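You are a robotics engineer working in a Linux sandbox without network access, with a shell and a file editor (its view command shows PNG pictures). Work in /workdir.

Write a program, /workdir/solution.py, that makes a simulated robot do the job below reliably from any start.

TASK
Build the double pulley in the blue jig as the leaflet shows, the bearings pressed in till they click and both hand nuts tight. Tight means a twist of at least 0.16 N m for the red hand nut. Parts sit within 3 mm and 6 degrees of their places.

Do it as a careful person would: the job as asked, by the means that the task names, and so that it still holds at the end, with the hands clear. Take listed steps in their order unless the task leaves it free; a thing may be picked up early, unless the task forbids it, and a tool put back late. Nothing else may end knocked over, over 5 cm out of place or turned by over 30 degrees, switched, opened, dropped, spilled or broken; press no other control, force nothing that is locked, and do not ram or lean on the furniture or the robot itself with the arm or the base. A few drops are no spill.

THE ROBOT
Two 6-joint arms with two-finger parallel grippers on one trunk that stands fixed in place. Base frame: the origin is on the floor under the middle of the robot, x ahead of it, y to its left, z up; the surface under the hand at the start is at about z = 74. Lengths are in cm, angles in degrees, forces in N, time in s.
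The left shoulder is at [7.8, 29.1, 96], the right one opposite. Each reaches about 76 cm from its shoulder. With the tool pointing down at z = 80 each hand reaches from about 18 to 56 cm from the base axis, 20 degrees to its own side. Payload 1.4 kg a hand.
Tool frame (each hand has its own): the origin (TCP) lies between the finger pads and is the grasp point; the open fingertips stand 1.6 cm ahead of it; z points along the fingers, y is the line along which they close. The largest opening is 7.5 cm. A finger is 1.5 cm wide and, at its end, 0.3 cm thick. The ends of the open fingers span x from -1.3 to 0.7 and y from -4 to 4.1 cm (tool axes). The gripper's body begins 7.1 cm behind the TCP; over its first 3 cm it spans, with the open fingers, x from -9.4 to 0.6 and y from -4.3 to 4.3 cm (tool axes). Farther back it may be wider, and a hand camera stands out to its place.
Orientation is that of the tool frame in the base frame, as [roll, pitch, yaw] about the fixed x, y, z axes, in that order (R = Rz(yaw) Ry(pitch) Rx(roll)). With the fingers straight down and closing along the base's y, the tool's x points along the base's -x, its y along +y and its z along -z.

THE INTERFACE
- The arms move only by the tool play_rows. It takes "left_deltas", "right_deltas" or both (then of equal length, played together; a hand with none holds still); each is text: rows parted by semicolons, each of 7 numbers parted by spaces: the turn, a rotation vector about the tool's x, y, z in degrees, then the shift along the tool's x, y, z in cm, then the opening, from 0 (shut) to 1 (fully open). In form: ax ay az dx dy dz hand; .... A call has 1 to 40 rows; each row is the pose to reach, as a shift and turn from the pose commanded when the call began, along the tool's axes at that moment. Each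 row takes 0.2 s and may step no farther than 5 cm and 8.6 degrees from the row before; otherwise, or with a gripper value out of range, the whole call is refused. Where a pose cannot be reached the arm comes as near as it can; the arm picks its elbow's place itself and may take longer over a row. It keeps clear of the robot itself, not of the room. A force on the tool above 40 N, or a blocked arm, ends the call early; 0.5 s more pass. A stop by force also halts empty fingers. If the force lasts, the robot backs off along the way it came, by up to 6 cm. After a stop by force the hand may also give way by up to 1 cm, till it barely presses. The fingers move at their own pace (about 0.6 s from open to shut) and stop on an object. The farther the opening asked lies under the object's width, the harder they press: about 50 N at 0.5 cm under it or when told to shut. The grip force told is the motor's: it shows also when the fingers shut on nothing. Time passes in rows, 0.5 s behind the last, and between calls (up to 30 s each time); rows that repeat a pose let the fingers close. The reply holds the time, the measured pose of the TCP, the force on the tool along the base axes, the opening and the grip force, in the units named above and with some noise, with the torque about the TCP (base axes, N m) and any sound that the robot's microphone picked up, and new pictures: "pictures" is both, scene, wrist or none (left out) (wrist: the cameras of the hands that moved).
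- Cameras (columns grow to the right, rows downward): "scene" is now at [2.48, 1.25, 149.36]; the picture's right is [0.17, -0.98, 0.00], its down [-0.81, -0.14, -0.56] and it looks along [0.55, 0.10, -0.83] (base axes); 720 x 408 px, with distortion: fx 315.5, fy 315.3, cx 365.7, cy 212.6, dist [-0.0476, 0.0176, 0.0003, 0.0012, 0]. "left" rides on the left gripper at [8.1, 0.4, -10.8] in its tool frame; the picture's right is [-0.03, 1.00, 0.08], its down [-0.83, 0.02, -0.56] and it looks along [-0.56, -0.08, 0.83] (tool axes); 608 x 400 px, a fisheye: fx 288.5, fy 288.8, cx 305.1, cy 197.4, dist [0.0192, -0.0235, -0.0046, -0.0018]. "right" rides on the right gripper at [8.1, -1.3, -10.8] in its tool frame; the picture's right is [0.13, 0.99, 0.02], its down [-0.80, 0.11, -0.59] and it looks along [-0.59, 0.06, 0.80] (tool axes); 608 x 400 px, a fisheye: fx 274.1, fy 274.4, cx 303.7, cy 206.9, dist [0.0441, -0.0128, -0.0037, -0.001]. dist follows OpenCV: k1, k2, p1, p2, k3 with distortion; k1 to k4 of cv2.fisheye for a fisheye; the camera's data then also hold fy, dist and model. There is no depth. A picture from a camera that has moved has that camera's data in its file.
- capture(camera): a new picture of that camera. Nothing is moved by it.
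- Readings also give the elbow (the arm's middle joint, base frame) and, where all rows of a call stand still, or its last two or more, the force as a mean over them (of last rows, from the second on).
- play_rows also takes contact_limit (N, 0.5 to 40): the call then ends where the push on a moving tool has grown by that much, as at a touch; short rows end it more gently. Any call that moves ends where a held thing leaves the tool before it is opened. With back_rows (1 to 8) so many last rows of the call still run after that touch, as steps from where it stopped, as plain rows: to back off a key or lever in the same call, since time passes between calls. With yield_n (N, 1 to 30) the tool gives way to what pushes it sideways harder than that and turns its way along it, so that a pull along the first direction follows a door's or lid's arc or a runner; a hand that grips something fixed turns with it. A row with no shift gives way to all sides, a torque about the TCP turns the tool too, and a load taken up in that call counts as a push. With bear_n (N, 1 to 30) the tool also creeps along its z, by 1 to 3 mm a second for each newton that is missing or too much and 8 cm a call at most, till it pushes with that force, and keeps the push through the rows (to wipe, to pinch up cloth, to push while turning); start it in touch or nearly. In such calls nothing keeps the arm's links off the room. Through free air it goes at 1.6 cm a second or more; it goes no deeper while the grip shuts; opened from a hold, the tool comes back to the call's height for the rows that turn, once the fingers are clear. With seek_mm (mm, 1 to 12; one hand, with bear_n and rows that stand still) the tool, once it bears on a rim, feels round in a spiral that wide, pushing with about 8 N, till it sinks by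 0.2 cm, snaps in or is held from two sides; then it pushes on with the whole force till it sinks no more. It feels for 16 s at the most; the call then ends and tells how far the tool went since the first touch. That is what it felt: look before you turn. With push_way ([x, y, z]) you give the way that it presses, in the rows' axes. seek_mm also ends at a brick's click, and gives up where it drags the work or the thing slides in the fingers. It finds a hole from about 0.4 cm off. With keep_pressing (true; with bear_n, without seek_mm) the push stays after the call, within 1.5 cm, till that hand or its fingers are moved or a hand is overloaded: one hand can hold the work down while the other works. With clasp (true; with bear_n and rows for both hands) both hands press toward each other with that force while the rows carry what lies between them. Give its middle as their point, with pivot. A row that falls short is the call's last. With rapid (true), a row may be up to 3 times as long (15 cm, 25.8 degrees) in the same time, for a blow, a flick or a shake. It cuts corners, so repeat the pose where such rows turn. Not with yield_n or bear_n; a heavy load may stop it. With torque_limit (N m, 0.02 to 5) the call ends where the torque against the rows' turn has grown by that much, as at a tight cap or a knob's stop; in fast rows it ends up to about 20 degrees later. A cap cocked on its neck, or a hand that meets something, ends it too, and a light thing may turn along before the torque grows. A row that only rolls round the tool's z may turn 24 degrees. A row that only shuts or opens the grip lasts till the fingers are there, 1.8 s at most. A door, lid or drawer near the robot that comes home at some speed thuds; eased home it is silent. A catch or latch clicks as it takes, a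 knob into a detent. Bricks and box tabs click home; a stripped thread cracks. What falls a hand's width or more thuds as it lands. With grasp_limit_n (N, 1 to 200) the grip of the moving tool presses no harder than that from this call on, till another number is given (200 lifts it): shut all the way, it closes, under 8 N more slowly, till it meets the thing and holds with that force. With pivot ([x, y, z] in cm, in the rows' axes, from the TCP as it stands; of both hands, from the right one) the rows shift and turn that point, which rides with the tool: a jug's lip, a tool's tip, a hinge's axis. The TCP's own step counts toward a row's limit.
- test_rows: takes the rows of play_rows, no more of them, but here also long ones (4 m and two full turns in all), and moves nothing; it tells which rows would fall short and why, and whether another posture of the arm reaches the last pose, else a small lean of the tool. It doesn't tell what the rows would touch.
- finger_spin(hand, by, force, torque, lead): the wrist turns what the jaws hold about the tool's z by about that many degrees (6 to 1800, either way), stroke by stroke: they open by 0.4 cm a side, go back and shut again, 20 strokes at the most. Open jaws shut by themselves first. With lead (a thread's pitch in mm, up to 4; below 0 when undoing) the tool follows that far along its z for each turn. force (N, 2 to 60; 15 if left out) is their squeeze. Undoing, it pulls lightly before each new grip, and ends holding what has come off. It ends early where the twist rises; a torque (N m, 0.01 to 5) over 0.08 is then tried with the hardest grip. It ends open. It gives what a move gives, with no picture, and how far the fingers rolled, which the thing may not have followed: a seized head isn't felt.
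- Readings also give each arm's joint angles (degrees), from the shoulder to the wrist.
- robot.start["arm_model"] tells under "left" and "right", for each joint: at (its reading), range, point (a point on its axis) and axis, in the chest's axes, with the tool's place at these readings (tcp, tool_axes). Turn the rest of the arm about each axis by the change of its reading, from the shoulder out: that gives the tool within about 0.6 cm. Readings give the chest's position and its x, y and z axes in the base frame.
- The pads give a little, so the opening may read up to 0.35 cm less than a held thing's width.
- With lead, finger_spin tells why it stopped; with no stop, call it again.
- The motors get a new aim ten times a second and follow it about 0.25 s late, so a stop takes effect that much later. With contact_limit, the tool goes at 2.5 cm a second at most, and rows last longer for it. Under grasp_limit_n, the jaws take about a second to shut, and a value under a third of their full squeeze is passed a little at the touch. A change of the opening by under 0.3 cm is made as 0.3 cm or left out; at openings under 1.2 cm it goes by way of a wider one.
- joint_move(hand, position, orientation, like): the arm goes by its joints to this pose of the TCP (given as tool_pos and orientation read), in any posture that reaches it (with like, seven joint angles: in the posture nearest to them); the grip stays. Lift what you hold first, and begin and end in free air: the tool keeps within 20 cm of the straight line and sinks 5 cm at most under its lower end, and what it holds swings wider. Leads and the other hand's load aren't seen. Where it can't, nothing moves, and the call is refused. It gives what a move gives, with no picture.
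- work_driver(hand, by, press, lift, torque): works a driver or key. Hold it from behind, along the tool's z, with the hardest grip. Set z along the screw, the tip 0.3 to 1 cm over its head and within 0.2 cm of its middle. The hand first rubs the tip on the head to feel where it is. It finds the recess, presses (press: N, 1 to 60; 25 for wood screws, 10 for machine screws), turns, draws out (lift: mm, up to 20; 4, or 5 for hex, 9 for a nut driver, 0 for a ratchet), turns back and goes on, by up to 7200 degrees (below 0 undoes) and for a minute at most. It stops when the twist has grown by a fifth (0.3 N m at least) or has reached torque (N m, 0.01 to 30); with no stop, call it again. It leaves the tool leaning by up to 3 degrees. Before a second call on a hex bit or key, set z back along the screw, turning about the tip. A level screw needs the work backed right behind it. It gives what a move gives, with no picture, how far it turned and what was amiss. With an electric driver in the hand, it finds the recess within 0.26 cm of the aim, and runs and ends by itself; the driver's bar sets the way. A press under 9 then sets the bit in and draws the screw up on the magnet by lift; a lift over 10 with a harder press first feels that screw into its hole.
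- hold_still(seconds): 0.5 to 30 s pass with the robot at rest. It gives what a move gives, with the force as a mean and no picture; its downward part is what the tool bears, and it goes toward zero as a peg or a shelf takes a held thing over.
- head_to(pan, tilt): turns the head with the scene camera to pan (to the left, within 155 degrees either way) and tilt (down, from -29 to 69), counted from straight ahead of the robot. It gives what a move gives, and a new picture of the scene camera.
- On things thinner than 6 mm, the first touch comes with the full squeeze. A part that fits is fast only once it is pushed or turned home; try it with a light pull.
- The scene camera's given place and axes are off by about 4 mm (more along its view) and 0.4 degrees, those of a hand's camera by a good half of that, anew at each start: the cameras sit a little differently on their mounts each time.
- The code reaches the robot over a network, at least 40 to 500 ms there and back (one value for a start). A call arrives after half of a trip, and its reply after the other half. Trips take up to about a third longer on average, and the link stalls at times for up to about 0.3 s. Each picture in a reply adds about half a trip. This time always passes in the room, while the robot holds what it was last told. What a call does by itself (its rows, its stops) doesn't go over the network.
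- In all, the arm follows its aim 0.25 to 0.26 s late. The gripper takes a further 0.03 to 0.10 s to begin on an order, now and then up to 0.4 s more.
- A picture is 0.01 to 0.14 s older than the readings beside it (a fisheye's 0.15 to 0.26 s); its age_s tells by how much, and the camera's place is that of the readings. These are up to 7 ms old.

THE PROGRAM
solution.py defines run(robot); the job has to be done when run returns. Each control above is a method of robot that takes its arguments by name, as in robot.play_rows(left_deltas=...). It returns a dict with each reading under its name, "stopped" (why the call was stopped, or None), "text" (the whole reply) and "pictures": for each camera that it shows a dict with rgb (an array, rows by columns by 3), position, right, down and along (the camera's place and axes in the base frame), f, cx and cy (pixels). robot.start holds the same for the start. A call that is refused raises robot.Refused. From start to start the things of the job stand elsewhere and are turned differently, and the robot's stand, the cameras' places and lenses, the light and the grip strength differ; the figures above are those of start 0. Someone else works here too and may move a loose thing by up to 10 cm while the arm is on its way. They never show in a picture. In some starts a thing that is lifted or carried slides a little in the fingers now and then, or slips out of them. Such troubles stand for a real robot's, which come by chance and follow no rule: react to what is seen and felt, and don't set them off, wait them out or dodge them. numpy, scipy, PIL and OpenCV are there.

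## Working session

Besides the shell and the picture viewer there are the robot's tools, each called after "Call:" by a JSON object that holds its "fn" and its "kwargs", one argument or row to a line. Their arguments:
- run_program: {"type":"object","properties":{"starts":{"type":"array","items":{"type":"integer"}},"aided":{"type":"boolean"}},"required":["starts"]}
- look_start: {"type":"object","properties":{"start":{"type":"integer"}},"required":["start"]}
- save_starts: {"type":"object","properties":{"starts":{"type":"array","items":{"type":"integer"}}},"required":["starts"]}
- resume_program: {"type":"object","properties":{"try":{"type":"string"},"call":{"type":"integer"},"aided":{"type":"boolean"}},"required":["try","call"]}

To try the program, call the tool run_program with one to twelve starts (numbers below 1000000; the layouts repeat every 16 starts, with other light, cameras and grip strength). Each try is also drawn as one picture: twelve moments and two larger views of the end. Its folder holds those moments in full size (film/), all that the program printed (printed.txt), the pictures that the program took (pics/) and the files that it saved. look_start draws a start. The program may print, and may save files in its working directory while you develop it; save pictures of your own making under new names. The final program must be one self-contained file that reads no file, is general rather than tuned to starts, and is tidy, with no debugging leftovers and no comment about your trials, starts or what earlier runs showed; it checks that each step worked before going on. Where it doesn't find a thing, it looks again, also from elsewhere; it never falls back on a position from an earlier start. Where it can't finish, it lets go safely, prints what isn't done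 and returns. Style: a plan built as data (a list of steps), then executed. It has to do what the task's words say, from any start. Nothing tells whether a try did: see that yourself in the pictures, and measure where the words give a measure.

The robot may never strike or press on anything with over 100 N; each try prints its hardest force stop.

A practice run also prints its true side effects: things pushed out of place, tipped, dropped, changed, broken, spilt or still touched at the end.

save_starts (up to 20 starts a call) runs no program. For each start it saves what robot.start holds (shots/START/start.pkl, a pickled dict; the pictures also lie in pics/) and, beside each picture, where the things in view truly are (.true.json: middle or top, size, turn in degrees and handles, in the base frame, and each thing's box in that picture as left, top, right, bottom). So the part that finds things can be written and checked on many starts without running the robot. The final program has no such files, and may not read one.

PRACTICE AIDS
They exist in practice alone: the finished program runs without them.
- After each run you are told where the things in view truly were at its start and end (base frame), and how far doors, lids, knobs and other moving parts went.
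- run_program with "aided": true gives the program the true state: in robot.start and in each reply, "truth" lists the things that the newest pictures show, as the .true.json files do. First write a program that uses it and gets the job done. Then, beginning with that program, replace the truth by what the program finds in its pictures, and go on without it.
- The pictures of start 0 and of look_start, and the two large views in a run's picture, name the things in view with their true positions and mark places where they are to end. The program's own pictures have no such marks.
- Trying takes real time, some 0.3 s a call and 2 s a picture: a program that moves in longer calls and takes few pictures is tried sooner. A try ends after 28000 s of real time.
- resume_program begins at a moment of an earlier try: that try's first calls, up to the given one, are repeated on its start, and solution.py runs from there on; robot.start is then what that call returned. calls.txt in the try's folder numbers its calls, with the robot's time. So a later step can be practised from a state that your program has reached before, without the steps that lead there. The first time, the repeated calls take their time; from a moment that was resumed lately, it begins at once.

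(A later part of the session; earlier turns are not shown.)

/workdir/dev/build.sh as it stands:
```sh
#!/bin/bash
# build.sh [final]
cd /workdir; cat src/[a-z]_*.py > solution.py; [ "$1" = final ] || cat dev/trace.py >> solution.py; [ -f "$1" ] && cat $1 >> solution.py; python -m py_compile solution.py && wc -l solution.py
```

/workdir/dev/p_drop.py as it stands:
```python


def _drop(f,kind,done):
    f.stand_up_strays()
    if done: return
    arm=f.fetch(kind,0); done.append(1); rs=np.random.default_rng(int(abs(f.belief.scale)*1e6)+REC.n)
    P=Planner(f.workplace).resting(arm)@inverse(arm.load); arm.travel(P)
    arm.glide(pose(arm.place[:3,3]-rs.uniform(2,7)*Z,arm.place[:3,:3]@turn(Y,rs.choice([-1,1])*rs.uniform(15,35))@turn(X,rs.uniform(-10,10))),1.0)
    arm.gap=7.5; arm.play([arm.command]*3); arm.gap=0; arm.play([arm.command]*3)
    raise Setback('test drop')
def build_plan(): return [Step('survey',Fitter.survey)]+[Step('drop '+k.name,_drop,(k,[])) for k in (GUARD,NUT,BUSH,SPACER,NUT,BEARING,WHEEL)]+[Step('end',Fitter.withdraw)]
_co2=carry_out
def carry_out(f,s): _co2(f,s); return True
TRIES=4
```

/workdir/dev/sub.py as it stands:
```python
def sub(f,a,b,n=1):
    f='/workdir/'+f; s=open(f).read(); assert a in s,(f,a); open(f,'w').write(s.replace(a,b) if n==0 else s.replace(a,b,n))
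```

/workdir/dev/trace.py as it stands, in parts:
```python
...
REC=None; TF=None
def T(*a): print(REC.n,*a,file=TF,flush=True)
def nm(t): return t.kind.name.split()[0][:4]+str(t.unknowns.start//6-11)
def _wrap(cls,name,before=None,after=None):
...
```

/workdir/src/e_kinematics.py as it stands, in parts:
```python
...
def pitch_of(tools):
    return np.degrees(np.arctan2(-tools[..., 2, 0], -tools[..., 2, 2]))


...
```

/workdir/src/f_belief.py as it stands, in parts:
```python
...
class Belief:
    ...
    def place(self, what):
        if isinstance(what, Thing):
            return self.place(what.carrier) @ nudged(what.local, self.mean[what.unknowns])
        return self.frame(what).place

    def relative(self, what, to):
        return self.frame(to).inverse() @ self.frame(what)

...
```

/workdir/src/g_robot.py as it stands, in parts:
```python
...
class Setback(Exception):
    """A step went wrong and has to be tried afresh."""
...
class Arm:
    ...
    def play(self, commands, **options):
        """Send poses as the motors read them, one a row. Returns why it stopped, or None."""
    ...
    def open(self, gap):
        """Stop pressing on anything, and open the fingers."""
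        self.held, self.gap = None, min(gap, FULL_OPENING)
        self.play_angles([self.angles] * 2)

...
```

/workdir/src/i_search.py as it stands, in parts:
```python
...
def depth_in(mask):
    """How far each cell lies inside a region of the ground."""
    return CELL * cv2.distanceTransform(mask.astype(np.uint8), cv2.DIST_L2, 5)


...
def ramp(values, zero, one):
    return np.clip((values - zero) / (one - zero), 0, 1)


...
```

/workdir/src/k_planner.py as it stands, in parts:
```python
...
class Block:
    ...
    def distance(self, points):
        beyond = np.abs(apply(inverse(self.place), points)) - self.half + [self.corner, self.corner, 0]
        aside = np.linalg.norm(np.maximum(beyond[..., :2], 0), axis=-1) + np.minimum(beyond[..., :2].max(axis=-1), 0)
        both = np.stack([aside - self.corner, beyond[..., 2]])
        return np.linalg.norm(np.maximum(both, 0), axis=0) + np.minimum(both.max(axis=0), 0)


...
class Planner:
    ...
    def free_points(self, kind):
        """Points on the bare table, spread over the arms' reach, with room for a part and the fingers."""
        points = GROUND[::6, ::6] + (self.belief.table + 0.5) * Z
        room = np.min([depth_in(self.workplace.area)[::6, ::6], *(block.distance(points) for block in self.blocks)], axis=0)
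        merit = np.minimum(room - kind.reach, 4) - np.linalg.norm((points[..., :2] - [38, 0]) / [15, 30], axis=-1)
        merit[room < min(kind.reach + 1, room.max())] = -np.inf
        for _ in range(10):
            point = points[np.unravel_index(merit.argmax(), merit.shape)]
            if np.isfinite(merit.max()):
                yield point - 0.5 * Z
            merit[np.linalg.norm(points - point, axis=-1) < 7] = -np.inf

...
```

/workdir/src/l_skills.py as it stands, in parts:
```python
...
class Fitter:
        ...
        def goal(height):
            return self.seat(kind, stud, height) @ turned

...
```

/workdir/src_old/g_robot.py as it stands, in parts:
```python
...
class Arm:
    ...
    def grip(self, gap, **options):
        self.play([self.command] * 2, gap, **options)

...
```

```bash
cd /workdir/dev && python3 - <<'E'
from sub import sub
sub('src/k_planner.py','''        room = np.min([depth_in(self.workplace.area)[::6, ::6], *(block.distance(points) for block in self.blocks)], axis=0)
        merit = np.minimum(room - kind.reach, 4) - np''','''        inland = depth_in(self.workplace.area)[::6, ::6]
        room = np.min([inland, *(block.distance(points) for block in self.blocks)], axis=0)
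        merit = np.minimum(room - kind.reach, 4) + ramp(inland, 0, 10) - np''')
open('p_slip.py','w').write('''

_mv=Arm.move; DROPS=[]; RS=None
def _move(a,path):
    global RS
    RS=RS or np.random.default_rng(int(abs(REC.start['left_tool_pos'][0])*100+abs(REC.start['right_tool_pos'][1])*1e4))
    near=a.held and np.linalg.norm((a.belief.place(a.held)-a.belief.place(FIT.workplace.jig))[:2,3])<7
    if a.held and len(DROPS)<4 and a.held not in DROPS and RS.random()<(0.11 if near else 0.02):
        DROPS.append(a.held); k=RS.integers(1,len(path)); _mv(a,list(path)[:k]); a.gap=min(a.opening+1.2,7.5); _mv(a,list(path)[k:k+2]+[path[min(k+1,len(path)-1)]]); a.gap=0; a.play([a.command]*3)
        raise Setback('test drop '+nm(a.held)+f' from {a.belief.relative(a.held,FIT.workplace.jig).place[:3,3]}')
    _mv(a,path)
Arm.move=_move
''')
open('rec.sh','w').write('''#!/bin/bash
# rec.sh run [from] [to]
grep -E "examined|resting|SETBACK|^[0-9]+ +right " /workdir/runs/$1/trace.txt | awk -v a=${2:-0} -v b=${3:-99999} '$1>=a && $1<=b' | sed -E 's/ +/ /g; s/([[ -])0\\./\\1./g; s/(examined [A-Za-z]+ [^ ]+)( \\.[0-9]+\\/t[0-9]+)*/\\1/; s/TRUE d/T/; s/(pitch -?[0-9]+) \\[.*/\\1/' | cut -c1-110
''')
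open('trace.py','a').write('''_wrap(Planner,'righting',after=lambda c,p,t:T(f"  right {nm(t)} {c.side} cost {c.cost:.0f}",*([f"pitch {pitch_of(c.goal@c.hold):.0f} roll {np.degrees(np.arcsin((c.goal@c.hold)[2,1])):.0f} rel {pitch_of(c.hold):.0f} w {c.grip.width}"] if c.side else [])))
''')
E
chmod +x rec.sh; cd /workdir && dev/build.sh dev/p_drop.py
```

```text
2245 solution.py
```

Call:
{"fn": "run_program", "kwargs": {
  "starts": [9,7,8],
  "aided": true
}}

```text
start 9: the program ran to its end; ended at 1315 s after 427 calls; force stops 0; side effects: none; picture: runs/033_start9/film.png
truly, at the start (base frame, cm): studded side plate middle [52.0, 30.8, 77.1], turned -97.0 degrees; orange cable guard middle [37.4, 19.7, 76.0], turned 158.0 degrees; drilled side plate middle [52.3, -17.6, 75.4], turned 67.0 degrees; brass bush middle [62.4, -11.5, 75.0], turned 118.0 degrees; black pulley wheel middle [34.1, 45.5, 75.0], turned 124.0 degrees; white spacer middle [62.1, 12.8, 74.4], turned -29.0 degrees; brass bush middle [39.9, 28.2, 75.0], turned 126.0 degrees; black pulley wheel middle [44.5, -28.2, 75.0], turned -54.0 degrees; white spacer middle [31.0, -11.7, 74.4], turned -6.0 degrees; ball bearing middle [60.5, 7.3, 74.4], turned -84.0 degrees; red hand nut middle [33.0, 31.4, 75.1], turned -13.0 degrees; ball bearing middle [33.3, -24.6, 74.4], turned -165.0 degrees; red hand nut middle [31.0, 9.7, 75.1], turned -86.0 degrees; plate rest middle [52.8, -17.6, 74.6], turned -122.0 degrees
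truly, at the end (base frame, cm): studded side plate middle [52.0, 30.8, 77.1], turned -97.0 degrees; orange cable guard middle [38.1, -7.1, 76.0], turned 120.0 degrees; drilled side plate middle [52.3, -17.6, 75.4], turned 67.0 degrees; brass bush middle [62.4, -11.5, 75.0], turned 118.0 degrees; black pulley wheel middle [35.6, 17.5, 75.0], turned 66.0 degrees; white spacer middle [62.1, 12.8, 74.4], turned -29.0 degrees; brass bush middle [40.1, -13.2, 75.0], turned 65.0 degrees; black pulley wheel middle [44.5, -28.2, 75.0], turned -54.0 degrees; white spacer middle [40.3, 4.6, 74.4], turned 47.0 degrees; ball bearing middle [39.8, -2.5, 74.4], turned -111.0 degrees; red hand nut middle [33.0, 31.4, 75.1], turned -13.0 degrees; ball bearing middle [33.3, -24.6, 74.4], turned -165.0 degrees; red hand nut middle [39.1, 8.0, 75.1], turned 127.0 degrees
To drop guard: test drop.
To drop hand nut: test drop.
To drop bush: test drop.
To drop spacer: test drop.
To drop hand nut: test drop.
To drop bearing: test drop.
To drop wheel: test drop.
The pulley is built.

start 7: the program ran to its end; ended at 1048 s after 388 calls; force stops 0; side effects: pb bush0 on the floor; picture: runs/033_start7/film.png
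truly, at the start (base frame, cm): studded side plate middle [62.7, 10.7, 76.5], turned -59.0 degrees; orange cable guard middle [67.4, 22.1, 75.4], turned 66.0 degrees; drilled side plate middle [56.0, -21.6, 74.6], turned 129.0 degrees; brass bush middle [55.9, 25.9, 74.4], turned 56.0 degrees; black pulley wheel middle [43.3, 30.3, 74.4], turned -55.0 degrees; white spacer middle [51.3, 18.6, 73.8], turned -113.0 degrees; brass bush middle [57.3, -30.6, 74.4], turned 0.0 degrees; black pulley wheel middle [33.5, -8.5, 74.4], turned 180.0 degrees; white spacer middle [45.8, -1.4, 73.8], turned 109.0 degrees; ball bearing middle [38.5, -1.7, 73.8], turned 83.0 degrees; red hand nut middle [43.2, 8.5, 74.5], turned 124.0 degrees; ball bearing middle [63.6, 31.6, 73.8], turned 133.0 degrees; red hand nut middle [33.1, 11.1, 74.5], turned 51.0 degrees
truly, at the end (base frame, cm): 
To drop guard: test drop.
To drop hand nut: test drop.
To drop bush: test drop.
To drop bush: no bush is to be seen.
To drop spacer: test drop.
To drop hand nut: test drop.
To drop bearing: test drop.
To drop wheel: test drop.
The pulley is built.

start 8: the program ran to its end; ended at 1105 s after 388 calls; force stops 0; side effects: none; picture: runs/033_start8/film.png
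truly, at the start (base frame, cm): studded side plate middle [66.7, 33.8, 77.0], turned -128.0 degrees; orange cable guard middle [30.2, -15.1, 75.9], turned -159.0 degrees; drilled side plate middle [60.1, -16.7, 75.4], turned 82.0 degrees; brass bush middle [33.4, 15.8, 75.0], turned -142.0 degrees; black pulley wheel middle [46.8, 42.7, 75.0], turned 137.0 degrees; white spacer middle [35.1, 37.6, 74.5], turned -62.0 degrees; brass bush middle [37.2, -14.2, 75.0], turned 122.0 degrees; black pulley wheel middle [36.6, -21.2, 75.0], turned 63.0 degrees; ball bearing middle [35.5, 28.4, 74.5], turned 117.0 degrees; red hand nut middle [37.0, 3.3, 75.1], turned 159.0 degrees; ball bearing middle [45.5, 15.9, 74.5], turned 85.0 degrees; red hand nut middle [34.2, -4.9, 75.1], turned 68.0 degrees; plate rest middle [60.0, -17.2, 74.6], turned -73.0 degrees
truly, at the end (base frame, cm): studded side plate middle [66.7, 33.8, 77.0], turned -128.0 degrees; orange cable guard middle [44.4, -11.5, 75.9], turned 120.0 degrees; drilled side plate middle [60.1, -16.7, 75.4], turned 82.0 degrees; brass bush middle [33.3, 16.0, 75.0], turned -142.0 degrees; black pulley wheel middle [36.7, 6.2, 75.0], turned 79.0 degrees; white spacer middle [42.4, -6.2, 74.9], turned 8.0 degrees; brass bush middle [28.9, 5.7, 75.0], turned 146.0 degrees; black pulley wheel middle [36.6, -21.2, 75.0], turned 63.0 degrees; white spacer middle [58.5, 8.3, 74.5], turned 152.0 degrees; ball bearing middle [45.0, -2.6, 74.5], turned 31.0 degrees; red hand nut middle [48.0, -22.5, 75.1], turned -24.0 degrees; ball bearing middle [45.5, 15.9, 74.5], turned 85.0 degrees; red hand nut middle [34.2, -4.9, 75.1], turned 68.0 degrees; yellow weight plate middle [43.8, 87.3, 77.7], turned -3.0 degrees
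To drop guard: test drop.
To drop hand nut: test drop.
To drop bush: test drop.
To drop spacer: test drop.
To drop hand nut: test drop.
To drop bearing: test drop.
To drop wheel: test drop.
The pulley is built.
```

```bash
cd /workdir && for r in 033_start9 033_start8 033_start7; do echo == $r; dev/rec.sh $r | grep -v "resting.* t[012] " | grep -v "test drop" | cut -c1-80; done; dev/build.sh dev/p_slip.py
```

```text
== 033_start9
51 examined True .80/t90 [35.87 3.42 .70] t90 T[.2 -.0 .0] t90
51 right guar2 right cost 9 pitch 46 roll -1 rel -44 w 4.15
64 resting [38.42 -6.86 73.96] t5 pitch -40
85 examined True .86/t180 [38.36 -7.15 .00] t0 T[.4 -.1 -.1] t180
120 examined True .64/t90 [38.84 -3.13 1.78] t90 T[.3 -.1 .1] t90
121 right hand8 right cost 23 pitch 2 roll 0 rel -88 w 3.9
131 resting [38.01 1.35 74.73] t56 pitch -33
154 examined True .68/t53 [37.91 1.54 1.03] t52 T[.0 .0 .3] t55
154 right hand8 right cost 1 pitch 24 roll -2 rel -28 w 3.9
188 examined True .71/t0 [38.52 .46 .00] t0 T[.1 -.0 .0] t0
219 examined True .65/t109 [45.76 5.24 1.41] t108 T[.3 -.1 .0] t109
219 right bush4 right cost 9 pitch 44 roll 4 rel -64 w 1.62
234 resting [40.30 -13.49 74.62] t32 pitch -32
255 examined True .69/t1 [40.30 -13.24 .00] t0 T[.2 -.0 .0] t0
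290 examined True .78/t178 [40.62 4.59 .00] t0 T[.3 -.0 .1] t180
323 examined True .71/t179 [30.72 15.83 2.37] t179 T[.2 -.1 .1] t180
323 right hand8 right cost 8 pitch 47 roll 1 rel -132 w 3.9
336 resting [37.58 9.98 76.38] t100 pitch -30
359 examined True .71/t0 [39.48 7.88 .00] t0 T[.4 -.1 .1] t0
393 examined True .67/t179 [40.09 -2.47 .00] t0 T[.3 .0 .1] t0
425 examined True .79/t1 [35.90 17.50 .00] t0 T[.3 .0 .1] t0
== 033_start8
46 examined True .72/t89 [32.84 10.53 .61] t89 T[.3 -.3 -.1] t90
46 right guar2 right cost 9 pitch 41 roll 0 rel -48 w 4.15
59 resting [44.68 -11.77 74.10] t10 pitch -39
80 examined True .81/t180 [44.64 -11.85 .00] t0 T[.2 -.3 .0] t180
119 examined True .71/t179 [44.39 -3.77 2.29] t179 T[.2 -.1 .1] t180
120 right hand8 left cost 8 pitch 45 roll -0 rel -136 w 3.9
132 resting [40.90 20.53 76.47] t109 pitch -30
153 examined True .66/t0 [43.75 22.26 .00] t0 T[.2 -.1 .1] t0
186 examined True .60/t1 [29.19 5.47 .00] t0 T[.3 -.2 -.1] t0
220 examined True .74/t179 [44.36 -2.80 .00] t0 T[.3 -.2 -.1] t0
254 examined True .67/t180 [35.19 4.72 2.24] t179 T[.4 -.1 -.1] t180
254 right hand8 right cost 8 pitch 44 roll 0 rel -136 w 3.9
266 resting [46.53 -19.92 76.29] t106 pitch -30
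287 examined True .70/t0 [48.08 -22.69 .00] t0 T[.1 -.2 -.1] t0
324 examined False .20/t126
336 examined False .00/t180
352 examined True .71/t179 [45.22 -2.83 .00] t0 T[.2 -.2 -.1] t180
386 examined True .72/t0 [36.97 5.94 .00] t0 T[.3 -.3 -.1] t0
== 033_start7
47 examined True .73/t90 [30.36 -1.23 2.06] t90 T[-.4 .3 .3] t90
48 right guar2 left cost 16 pitch -6 roll -0 rel 84 w 1.35
61 resting [42.35 -9.38 74.42] t26 pitch 58
84 examined True .76/t180 [42.11 -9.01 .00] t0 T[-.4 .3 .1] t180
118 examined True .57/t56 [41.22 10.69 .76] t56 T[-.4 .3 -.1] t55
118 right hand8 left cost 2 pitch -8 roll -1 rel 48 w 3.9
150 examined True .69/t0 [40.35 6.56 .00] t0 T[-.3 .3 .2] t0
208 SETBACK no bush is to be seen
241 examined True .76/t179 [40.91 13.58 .00] t0 T[-.4 .2 .2] t180
274 examined True .68/t180 [34.99 8.52 2.33] t180 T[-.6 .1 .2] t180
274 right hand8 left cost 8 pitch 44 roll -0 rel -136 w 3.9
285 resting [36.06 19.46 76.08] t108 pitch -31
306 examined True .67/t0 [38.37 21.64 .00] t0 T[-.3 .1 .2] t0
339 examined False .04/t96
352 examined True .63/t178 [46.43 -10.52 .00] t0 
386 examined True .71/t1 [36.66 3.13 .00] t0 
2243 solution.py
```

Call:
{"fn": "run_program", "kwargs": {
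  "starts": [16,22,24,25],
  "aided": true
}}

```text
start 16: the program ran to its end; ended at 2880 s after 1147 calls; force stops 0; side effects: none; picture: runs/034_start16/film.png
truly, at the start (base frame, cm): studded side plate middle [39.7, 19.4, 77.1], turned 121.0 degrees; orange cable guard middle [48.9, 30.5, 76.0], turned 45.0 degrees; drilled side plate middle [48.9, -11.9, 75.3], turned 107.0 degrees; brass bush middle [32.6, 12.8, 75.0], turned 42.0 degrees; black pulley wheel middle [58.1, 45.3, 75.0], turned -142.0 degrees; white spacer middle [39.5, 31.9, 74.5], turned -131.0 degrees; brass bush middle [34.1, -6.1, 75.0], turned 139.0 degrees; black pulley wheel middle [46.4, -29.7, 75.0], turned 59.0 degrees; white spacer middle [37.9, 37.4, 74.5], turned -98.0 degrees; ball bearing middle [60.1, 14.0, 74.5], turned 78.0 degrees; red hand nut middle [29.6, 36.0, 75.1], turned -111.0 degrees; ball bearing middle [35.6, -15.3, 74.5], turned 2.0 degrees; red hand nut middle [62.7, -7.7, 75.1], turned 166.0 degrees; plate rest middle [48.3, -11.8, 74.5], turned -70.0 degrees
truly, at the end (base frame, cm): studded side plate middle [51.8, 11.5, 79.1], turned 93.0 degrees; orange cable guard middle [51.8, 11.6, 78.4], turned 93.0 degrees; drilled side plate middle [51.8, 11.6, 80.6], turned 93.0 degrees; black pulley wheel middle [51.6, 16.0, 78.2], turned 123.0 degrees; black pulley wheel middle [52.1, 7.0, 78.2], turned 106.0 degrees; red hand nut middle [51.5, 16.0, 82.1], turned -178.0 degrees; red hand nut middle [52.0, 7.1, 82.1], turned 110.0 degrees
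To put the second bush on: test drop bush9 from [-4.45 -0.12 7.42].
To put the first wheel on: test drop whee5 from [33.77 -8.39 3.24].
To put the second bearing on: test drop bear11 from [-4.37 0.02 6.28].
To press the first bearing in till it clicks: the bearing did not click.
To put the second spacer on: test drop spac7 from [-4.43 -0.04 8.84].
To put the second hand nut on: the hand nut does not go on.
The pulley is built.

start 22: the program ran to its end; ended at 2621 s after 993 calls; force stops 0; side effects: none; picture: runs/034_start22/film.png
truly, at the start (base frame, cm): studded side plate middle [54.4, 37.3, 76.4], turned -11.0 degrees; orange cable guard middle [33.5, 27.4, 75.3], turned -29.0 degrees; drilled side plate middle [51.9, -21.8, 74.6], turned -65.0 degrees; brass bush middle [46.6, 24.7, 74.3], turned -55.0 degrees; black pulley wheel middle [37.9, 35.9, 74.3], turned -4.0 degrees; white spacer middle [45.1, 19.1, 73.7], turned 48.0 degrees; brass bush middle [31.6, 13.5, 74.3], turned 45.0 degrees; black pulley wheel middle [39.2, -21.2, 74.3], turned 107.0 degrees; white spacer middle [36.7, -9.8, 73.7], turned -110.0 degrees; ball bearing middle [53.0, 8.3, 73.7], turned -149.0 degrees; red hand nut middle [32.4, -31.2, 74.4], turned -173.0 degrees; ball bearing middle [30.9, 8.6, 73.7], turned -105.0 degrees; red hand nut middle [33.0, 0.2, 74.4], turned 67.0 degrees; plate rest middle [52.2, -22.2, 73.8], turned -92.0 degrees
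truly, at the end (base frame, cm): studded side plate middle [45.5, 4.7, 78.3], turned -89.0 degrees; orange cable guard middle [45.5, 4.7, 77.6], turned -89.0 degrees; drilled side plate middle [52.0, -21.7, 74.6], turned -65.0 degrees; black pulley wheel middle [45.5, 9.2, 77.4], turned 143.0 degrees; white spacer middle [45.4, 9.2, 79.2], turned 31.0 degrees; black pulley wheel middle [45.6, 0.2, 77.4], turned 127.0 degrees; white spacer middle [45.6, 0.3, 79.2], turned -91.0 degrees; ball bearing middle [45.5, 9.2, 78.2], turned -161.0 degrees; red hand nut middle [32.4, -31.2, 74.4], turned -173.0 degrees; red hand nut middle [33.0, 0.2, 74.4], turned 67.0 degrees; yellow weight plate middle [31.6, 85.9, 76.9], turned 1.0 degrees; red weight plate middle [31.5, 90.3, 78.8], turned 1.0 degrees; blue weight plate middle [31.5, 94.7, 77.7], turned 1.0 degrees
To lay the studded plate in the jig: test drop stud1 from [32.17 -9.84 3.34].
To put the first wheel on: the wheel is not where it was.
To put the first wheel on: test drop whee5 from [4.36 -0.01 7.15].
To put the second wheel on: test drop whee10 from [-25.57 6.41 2.16].
To put the second spacer on: test drop spac7 from [-4.12 -0.09 8.86].
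To put the second spacer on: the fingers do not get round the spacer.
To put the second spacer on: the fingers do not get round the spacer.
To put the second spacer on: the fingers do not get round the spacer.
To put the second spacer on: the spacer does not show between the fingers.
To put the second spacer on: no hand can get at the fallen spacer.
To put the second spacer on: no hand can get at the fallen spacer.
Not done: put the second spacer on; lay the drilled plate on; put the first hand nut on; put the second hand nut on; tighten the first hand nut; tighten the second hand nut; make sure that the first hand nut is still tight.

start 24: the program ran to its end; ended at 2924 s after 1111 calls; force stops 0; side effects: none; picture: runs/034_start24/film.png
truly, at the start (base frame, cm): studded side plate middle [66.8, 33.8, 77.0], turned -128.0 degrees; orange cable guard middle [30.2, -15.1, 75.9], turned -159.0 degrees; drilled side plate middle [60.1, -16.7, 75.4], turned 82.0 degrees; brass bush middle [33.4, 15.8, 75.0], turned -142.0 degrees; black pulley wheel middle [46.8, 42.7, 75.0], turned 137.0 degrees; white spacer middle [35.1, 37.6, 74.5], turned -62.0 degrees; brass bush middle [37.2, -14.2, 75.0], turned 122.0 degrees; black pulley wheel middle [36.6, -21.2, 75.0], turned 63.0 degrees; ball bearing middle [35.5, 28.4, 74.5], turned 117.0 degrees; red hand nut middle [37.0, 3.3, 75.1], turned 159.0 degrees; ball bearing middle [45.5, 15.9, 74.5], turned 85.0 degrees; red hand nut middle [34.2, -4.9, 75.1], turned 68.0 degrees; plate rest middle [59.9, -17.2, 74.6], turned -73.0 degrees
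truly, at the end (base frame, cm): studded side plate middle [52.1, 5.2, 78.8], turned -94.0 degrees; orange cable guard middle [52.1, 5.2, 78.1], turned -94.0 degrees; drilled side plate middle [52.1, 5.3, 80.4], turned 85.0 degrees; black pulley wheel middle [51.7, 1.0, 78.0], turned 47.0 degrees; black pulley wheel middle [52.3, 9.4, 78.0], turned 29.0 degrees; red hand nut middle [51.7, 1.1, 81.7], turned 155.0 degrees; red hand nut middle [52.4, 9.6, 81.6], turned 79.0 degrees; yellow weight plate middle [43.8, 87.3, 77.7], turned -3.0 degrees
To bring out the parts that lie behind the jig: test drop spac12 from [15.79 5.88 -0.28].
To lay the studded plate in the jig: test drop stud1 from [-0.12 -0.67 6.69].
To put the first bush on: test drop bush4 from [-4.22 0.01 6.74].
To put the second wheel on: test drop whee10 from [4.31 0.06 4.37].
To put the second bearing on: no hand can get at the bearing.
The pulley is built.

start 25: the program ran to its end; ended at 5448 s after 1871 calls; force stops 0; side effects: none; picture: runs/034_start25/film.png
truly, at the start (base frame, cm): studded side plate middle [52.0, 30.8, 77.1], turned -97.0 degrees; orange cable guard middle [37.4, 19.7, 76.0], turned 158.0 degrees; drilled side plate middle [52.3, -17.6, 75.4], turned 67.0 degrees; brass bush middle [62.4, -11.5, 75.0], turned 118.0 degrees; black pulley wheel middle [34.2, 45.5, 75.0], turned 124.0 degrees; white spacer middle [62.1, 12.8, 74.4], turned -29.0 degrees; brass bush middle [39.9, 28.1, 75.0], turned 126.0 degrees; black pulley wheel middle [44.4, -28.3, 75.0], turned -54.0 degrees; white spacer middle [31.0, -11.7, 74.4], turned -6.0 degrees; ball bearing middle [60.5, 7.3, 74.4], turned -84.0 degrees; red hand nut middle [33.0, 31.4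, 75.1], turned -13.0 degrees; ball bearing middle [33.3, -24.6, 74.4], turned -165.0 degrees; red hand nut middle [31.0, 9.7, 75.1], turned -86.0 degrees; plate rest middle [52.8, -17.6, 74.6], turned -122.0 degrees
truly, at the end (base frame, cm): studded side plate middle [52.1, 9.2, 79.1], turned -89.0 degrees; orange cable guard middle [52.0, 9.2, 78.3], turned 92.0 degrees; drilled side plate middle [52.3, -17.6, 75.4], turned 67.0 degrees; black pulley wheel middle [52.0, 13.7, 78.2], turned 37.0 degrees; white spacer middle [52.0, 13.8, 80.9], turned -36.0 degrees; black pulley wheel middle [52.1, 4.7, 78.2], turned -11.0 degrees; ball bearing middle [52.0, 13.7, 79.0], turned -77.0 degrees; red hand nut middle [33.0, 31.4, 75.1], turned -13.0 degrees; ball bearing middle [52.1, 4.7, 79.0], turned -173.0 degrees; red hand nut middle [31.0, 9.7, 75.1], turned -86.0 degrees
To stand the guard on its pins: test drop guar2 from [0.06 0.09 3.12].
To put the second bush on: test drop bush9 from [-21.27 -9.85 11.67].
To put the first spacer on: test drop spac7 from [4.43 -0.01 8.97].
To put the second spacer on: the spacer is not where it was.
To put the second spacer on: no spacer is to be seen.
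To put the second spacer on: the left arm was stopped: out of reach.
To put the second spacer on: no spacer is to be seen.
To put the second spacer on: no spacer is to be seen.
To put the second spacer on: no spacer is to be seen.
To put the second spacer on: no spacer is to be seen.
Not done: put the second spacer on; lay the drilled plate on; put the first hand nut on; put the second hand nut on; tighten the first hand nut; tighten the second hand nut; make sure that the first hand nut is still tight.
```

```bash
cd /workdir && for r in 034_start16 034_start22 034_start24; do echo == $r; dev/rec.sh $r | grep -v "resting.* t[012] " | cut -c1-80; done; echo == 25; dev/rec.sh 034_start25 0 700 | grep -v "resting.* t[012] " | cut -c1-80
```

```text
== 034_start16
101 SETBACK test drop bush9 from [-4.45 -.12 7.42]
116 examined True .57/t1 [52.98 7.00 2.36] t0 T[1.0 -.0 -.4] t0
116 right bush9 left cost 0 pitch 20 roll 0 rel 20 w 1.62
148 examined False .01/t0
163 examined True .59/t0 [40.04 -6.42 .00] t0 T[.8 .1 -.3] t0
207 SETBACK test drop whee5 from [33.77 -8.39 3.24]
222 examined True .78/t1 [59.09 45.71 .00] t0 T[1.1 .2 -.1] t0
323 SETBACK test drop bear11 from [-4.37 .02 6.28]
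327 examined False
327 examined False
329 examined False
343 examined False .00/t54
355 examined False .00/t72
369 examined False .07/t74
381 examined False .05/t84
384 examined False
384 examined False
398 examined False .00/t178
415 examined False .00/t104
427 examined True .64/t168 [52.62 7.00 5.19] t11 T[.7 .1 -.0] t10
427 right bear11 left cost 3 pitch 25 roll -0 rel 36 w 2.45
459 examined True .66/t179 [38.63 .48 .00] t0 T[.6 .1 -.1] t0
513 SETBACK the bearing did not click
606 SETBACK test drop spac7 from [-4.43 -.04 8.84]
610 examined False
610 examined False
624 examined False .05/t2
628 examined False
639 examined False .04/t0
653 examined True .52/t4 [52.73 7.02 5.53] t3 T[.6 .0 -.0] t0
653 right spac7 left cost 1 pitch 18 roll -2 rel 20 w 1.78
664 resting [38.48 .48 73.94] t3 pitch 21
685 examined True .79/t180 [38.68 .65 .00] t0 T[.6 .1 -.1] t0
828 SETBACK the hand nut does not go on
850 examined True .72/t0 [39.38 1.35 .00] t0 T[.9 .2 -.0] t0
== 034_start22
26 SETBACK test drop stud1 from [32.17 -9.84 3.34]
39 examined True .67/t0 [53.27 36.70 .00] t0 T[-1.0 -.6 .1] t0
146 SETBACK the wheel is not where it was
166 SETBACK test drop whee5 from [4.36 -.01 7.15]
181 examined True .56/t1 [44.52 8.67 3.00] t1 T[-1.0 -.6 1.1] t0
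181 right whee5 right cost 1 pitch 28 roll -1 rel 28 w 6.9
219 examined True .74/t0 [32.49 18.74 .00] t0 T[-1.0 -.6 1.3] t0
260 SETBACK test drop whee10 from [-25.57 6.41 2.16]
275 examined True .76/t0 [38.41 -21.32 .00] t0 T[-.8 -.5 1.4] t0
449 SETBACK test drop spac7 from [-4.12 -.09 8.86]
465 examined False .38/t160
477 examined False .05/t180
493 examined False .33/t48
508 examined True .40/t142 [50.06 -25.95 .63] t45 T[4.8 -26.2 -3.8] t0
509 right spac7 right cost 20 pitch 3 roll -1 rel 48 w 1.78
529 SETBACK the fingers do not get round the spacer
530 right spac7 right cost 29 pitch 7 roll 2 rel 52 w 1.78
550 SETBACK the fingers do not get round the spacer
551 right spac7 right cost 27 pitch 2 roll 4 rel 48 w 1.78
571 SETBACK the fingers do not get round the spacer
572 right spac7 right cost 32 pitch 2 roll 5 rel 48 w 1.78
588 SETBACK the spacer does not show between the fingers
602 examined False .36/t157
615 examined False .06/t178
631 examined False .05/t180
643 examined False .08/t180
658 examined False .39/t165
674 examined False .25/t0
698 examined False .04/t180
714 examined False .22/t157
726 examined False .05/t4
745 examined False .05/t0
763 examined False .17/t112
781 examined False .18/t74
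797 examined True .41/t32 [66.41 24.58 -1.25] t36 T[21.3 15.3 -6.5] t0
797 right spac7 left cost 131 pitch 28 roll -1 rel 64 w 1.78
797 SETBACK no hand can get at the fallen spacer
812 examined False .29/t45
824 examined False .37/t14
840 examined False .36/t150
852 examined False .36/t137
872 examined False .33/t11
894 examined False .04/t178
910 examined False .19/t20
929 examined False .07/t180
946 examined False .26/t172
963 examined False .06/t0
975 examined False .09/t0
991 examined True .49/t147 [65.59 24.47 -.55] t37 T[20.5 15.2 -5.9] t0
991 right spac7 left cost 119 pitch 27 roll -6 rel 64 w 1.78
991 SETBACK no hand can get at the fallen spacer
== 034_start24
33 SETBACK test drop spac12 from [15.79 5.88 -.28]
56 examined True .74/t179 [42.12 -2.79 .00] t0 T[-.1 .2 -.0] t0
76 SETBACK test drop stud1 from [-.12 -.67 6.69]
89 examined False .30/t108
98 examined False .37/t92
109 examined True .71/t0 [52.02 5.24 1.56] t1 T[-.1 .0 -.2] t0
109 right stud1 left cost 0 pitch 16 roll -1 rel 16 w .9
140 examined True .71/t0 [49.12 27.56 .00] t0 T[.0 .2 .0] t0
214 SETBACK test drop bush4 from [-4.22 .01 6.74]
229 examined True .59/t2 [51.72 1.24 2.26] t2 T[-.1 .0 .1] t0
229 right bush4 left cost 0 pitch 21 roll -0 rel 20 w 1.62
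265 examined True .70/t0 [40.05 -9.92 .00] t0 T[-.2 .2 .0] t0
371 SETBACK test drop whee10 from [4.31 .06 4.37]
394 examined True .76/t1 [37.75 -10.72 .00] t0 T[-.2 .2 .1] t0
453 SETBACK no hand can get at the bearing
467 examined False .35/t51
479 examined False .00/t178
497 examined True .68/t179 [35.43 28.55 .00] t0 T[-.1 .2 -.0] t0
== 25
86 SETBACK test drop guar2 from [.06 .09 3.12]
109 examined True .83/t180 [37.05 -7.17 .00] t0 T[-.4 -.6 -.1] t0
180 SETBACK test drop bush9 from [-21.27 -9.85 11.67]
194 examined True .59/t2 [61.72 -12.22 .00] t0 T[-.4 -.6 .1] t0
399 SETBACK test drop spac7 from [4.43 -.01 8.97]
403 examined False
403 examined False
405 examined False
405 examined False
419 examined False .00/t21
419 examined False
434 examined False .15/t158
447 examined False .31/t156
450 examined False
463 examined True .56/t177 [61.79 12.33 .00] t0 T[-.3 -.5 .2] t0
499 SETBACK the spacer is not where it was
501 examined False
501 examined False
503 examined False
517 examined False .00/t41
529 examined False .00/t50
543 examined False .29/t14
555 examined False .06/t180
558 examined False
564 examined False
564 examined False
566 examined False
570 examined False
585 examined False .06/t3
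597 examined False .29/t119
613 examined False .27/t133
625 examined False .08/t179
641 examined False .31/t152
653 examined False .30/t117
671 examined False .10/t178
683 examined False .08/t174
699 examined False .31/t68
```

```bash
cd /workdir && ls && ls src dev runs | head -120 && wc -l src/*
```

```text
__pycache__
dev
pics
runs
shots
solution.py
src
src_old
start0
dev:
arm1.pkl
arm1.py
arm2.py
arm3.py
arm4.py
arm5.py
ba.py
ba1.py
ba2.pkl
ba2.py
ba3.py
ba4.py
base0.py
build.sh
cam0.py
cases.pkl
cue.py
dims.py
drops.py
dry.py
e2.py
e3.py
e4.py
e5.py
ex.py
ex2.py
f1.py
fing1.py
fr1.py
ik2.py
k1.py
kin.py
kk.py
lay2.py
layouts.py
load.py
mont.py
nut.py
nut2.py
o0
o1
ov.py
p_cover.py
p_drop.py
p_slip.py
pics.py
qual.py
rec.sh
replay.py
res0.pkl
res1.pkl
rp.py
sag.py
sag2.py
sag3.py
sc0.png
sc1.png
sc2.png
sc3.png
shelf.py
src_027
src_031
stat.py
steps.py
sub.py
sv.py
t1.py
t10.py
t11.py
t12.py
t13.py
t2.py
t3.py
t4.pkl
t4.py
t5.py
t6.py
t7.py
t8.py
t9.py
tr.sh
trace.py
v0.png
v1.png
v2.png
v3.png
x1.py
x2.py
x3.py
x4.py
x5.py
x6.py
xb.sh
xbase.py
zoom.py

runs:
002_start1
003_start3
005_start6
006_start6
007_start6
008_start6
009_start22
009_start3
009_start6
010_start6
011_start6
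012_start6
013_start6
014_start6
015_start6
016_start6
017_start6
018_start6
019_start6
020_start6
021_start6
022_start6
    77 src/a_geometry.py
    86 src/b_shapes.py
    81 src/b_sizes.py
    51 src/c_picture.py
   179 src/d_tracking.py
    61 src/e_kinematics.py
   233 src/f_belief.py
   215 src/g_robot.py
   107 src/h_eyes.py
   193 src/i_search.py
   160 src/j_workplace.py
   242 src/k_planner.py
   411 src/l_skills.py
    58 src/m_plan.py
  2154 total
```

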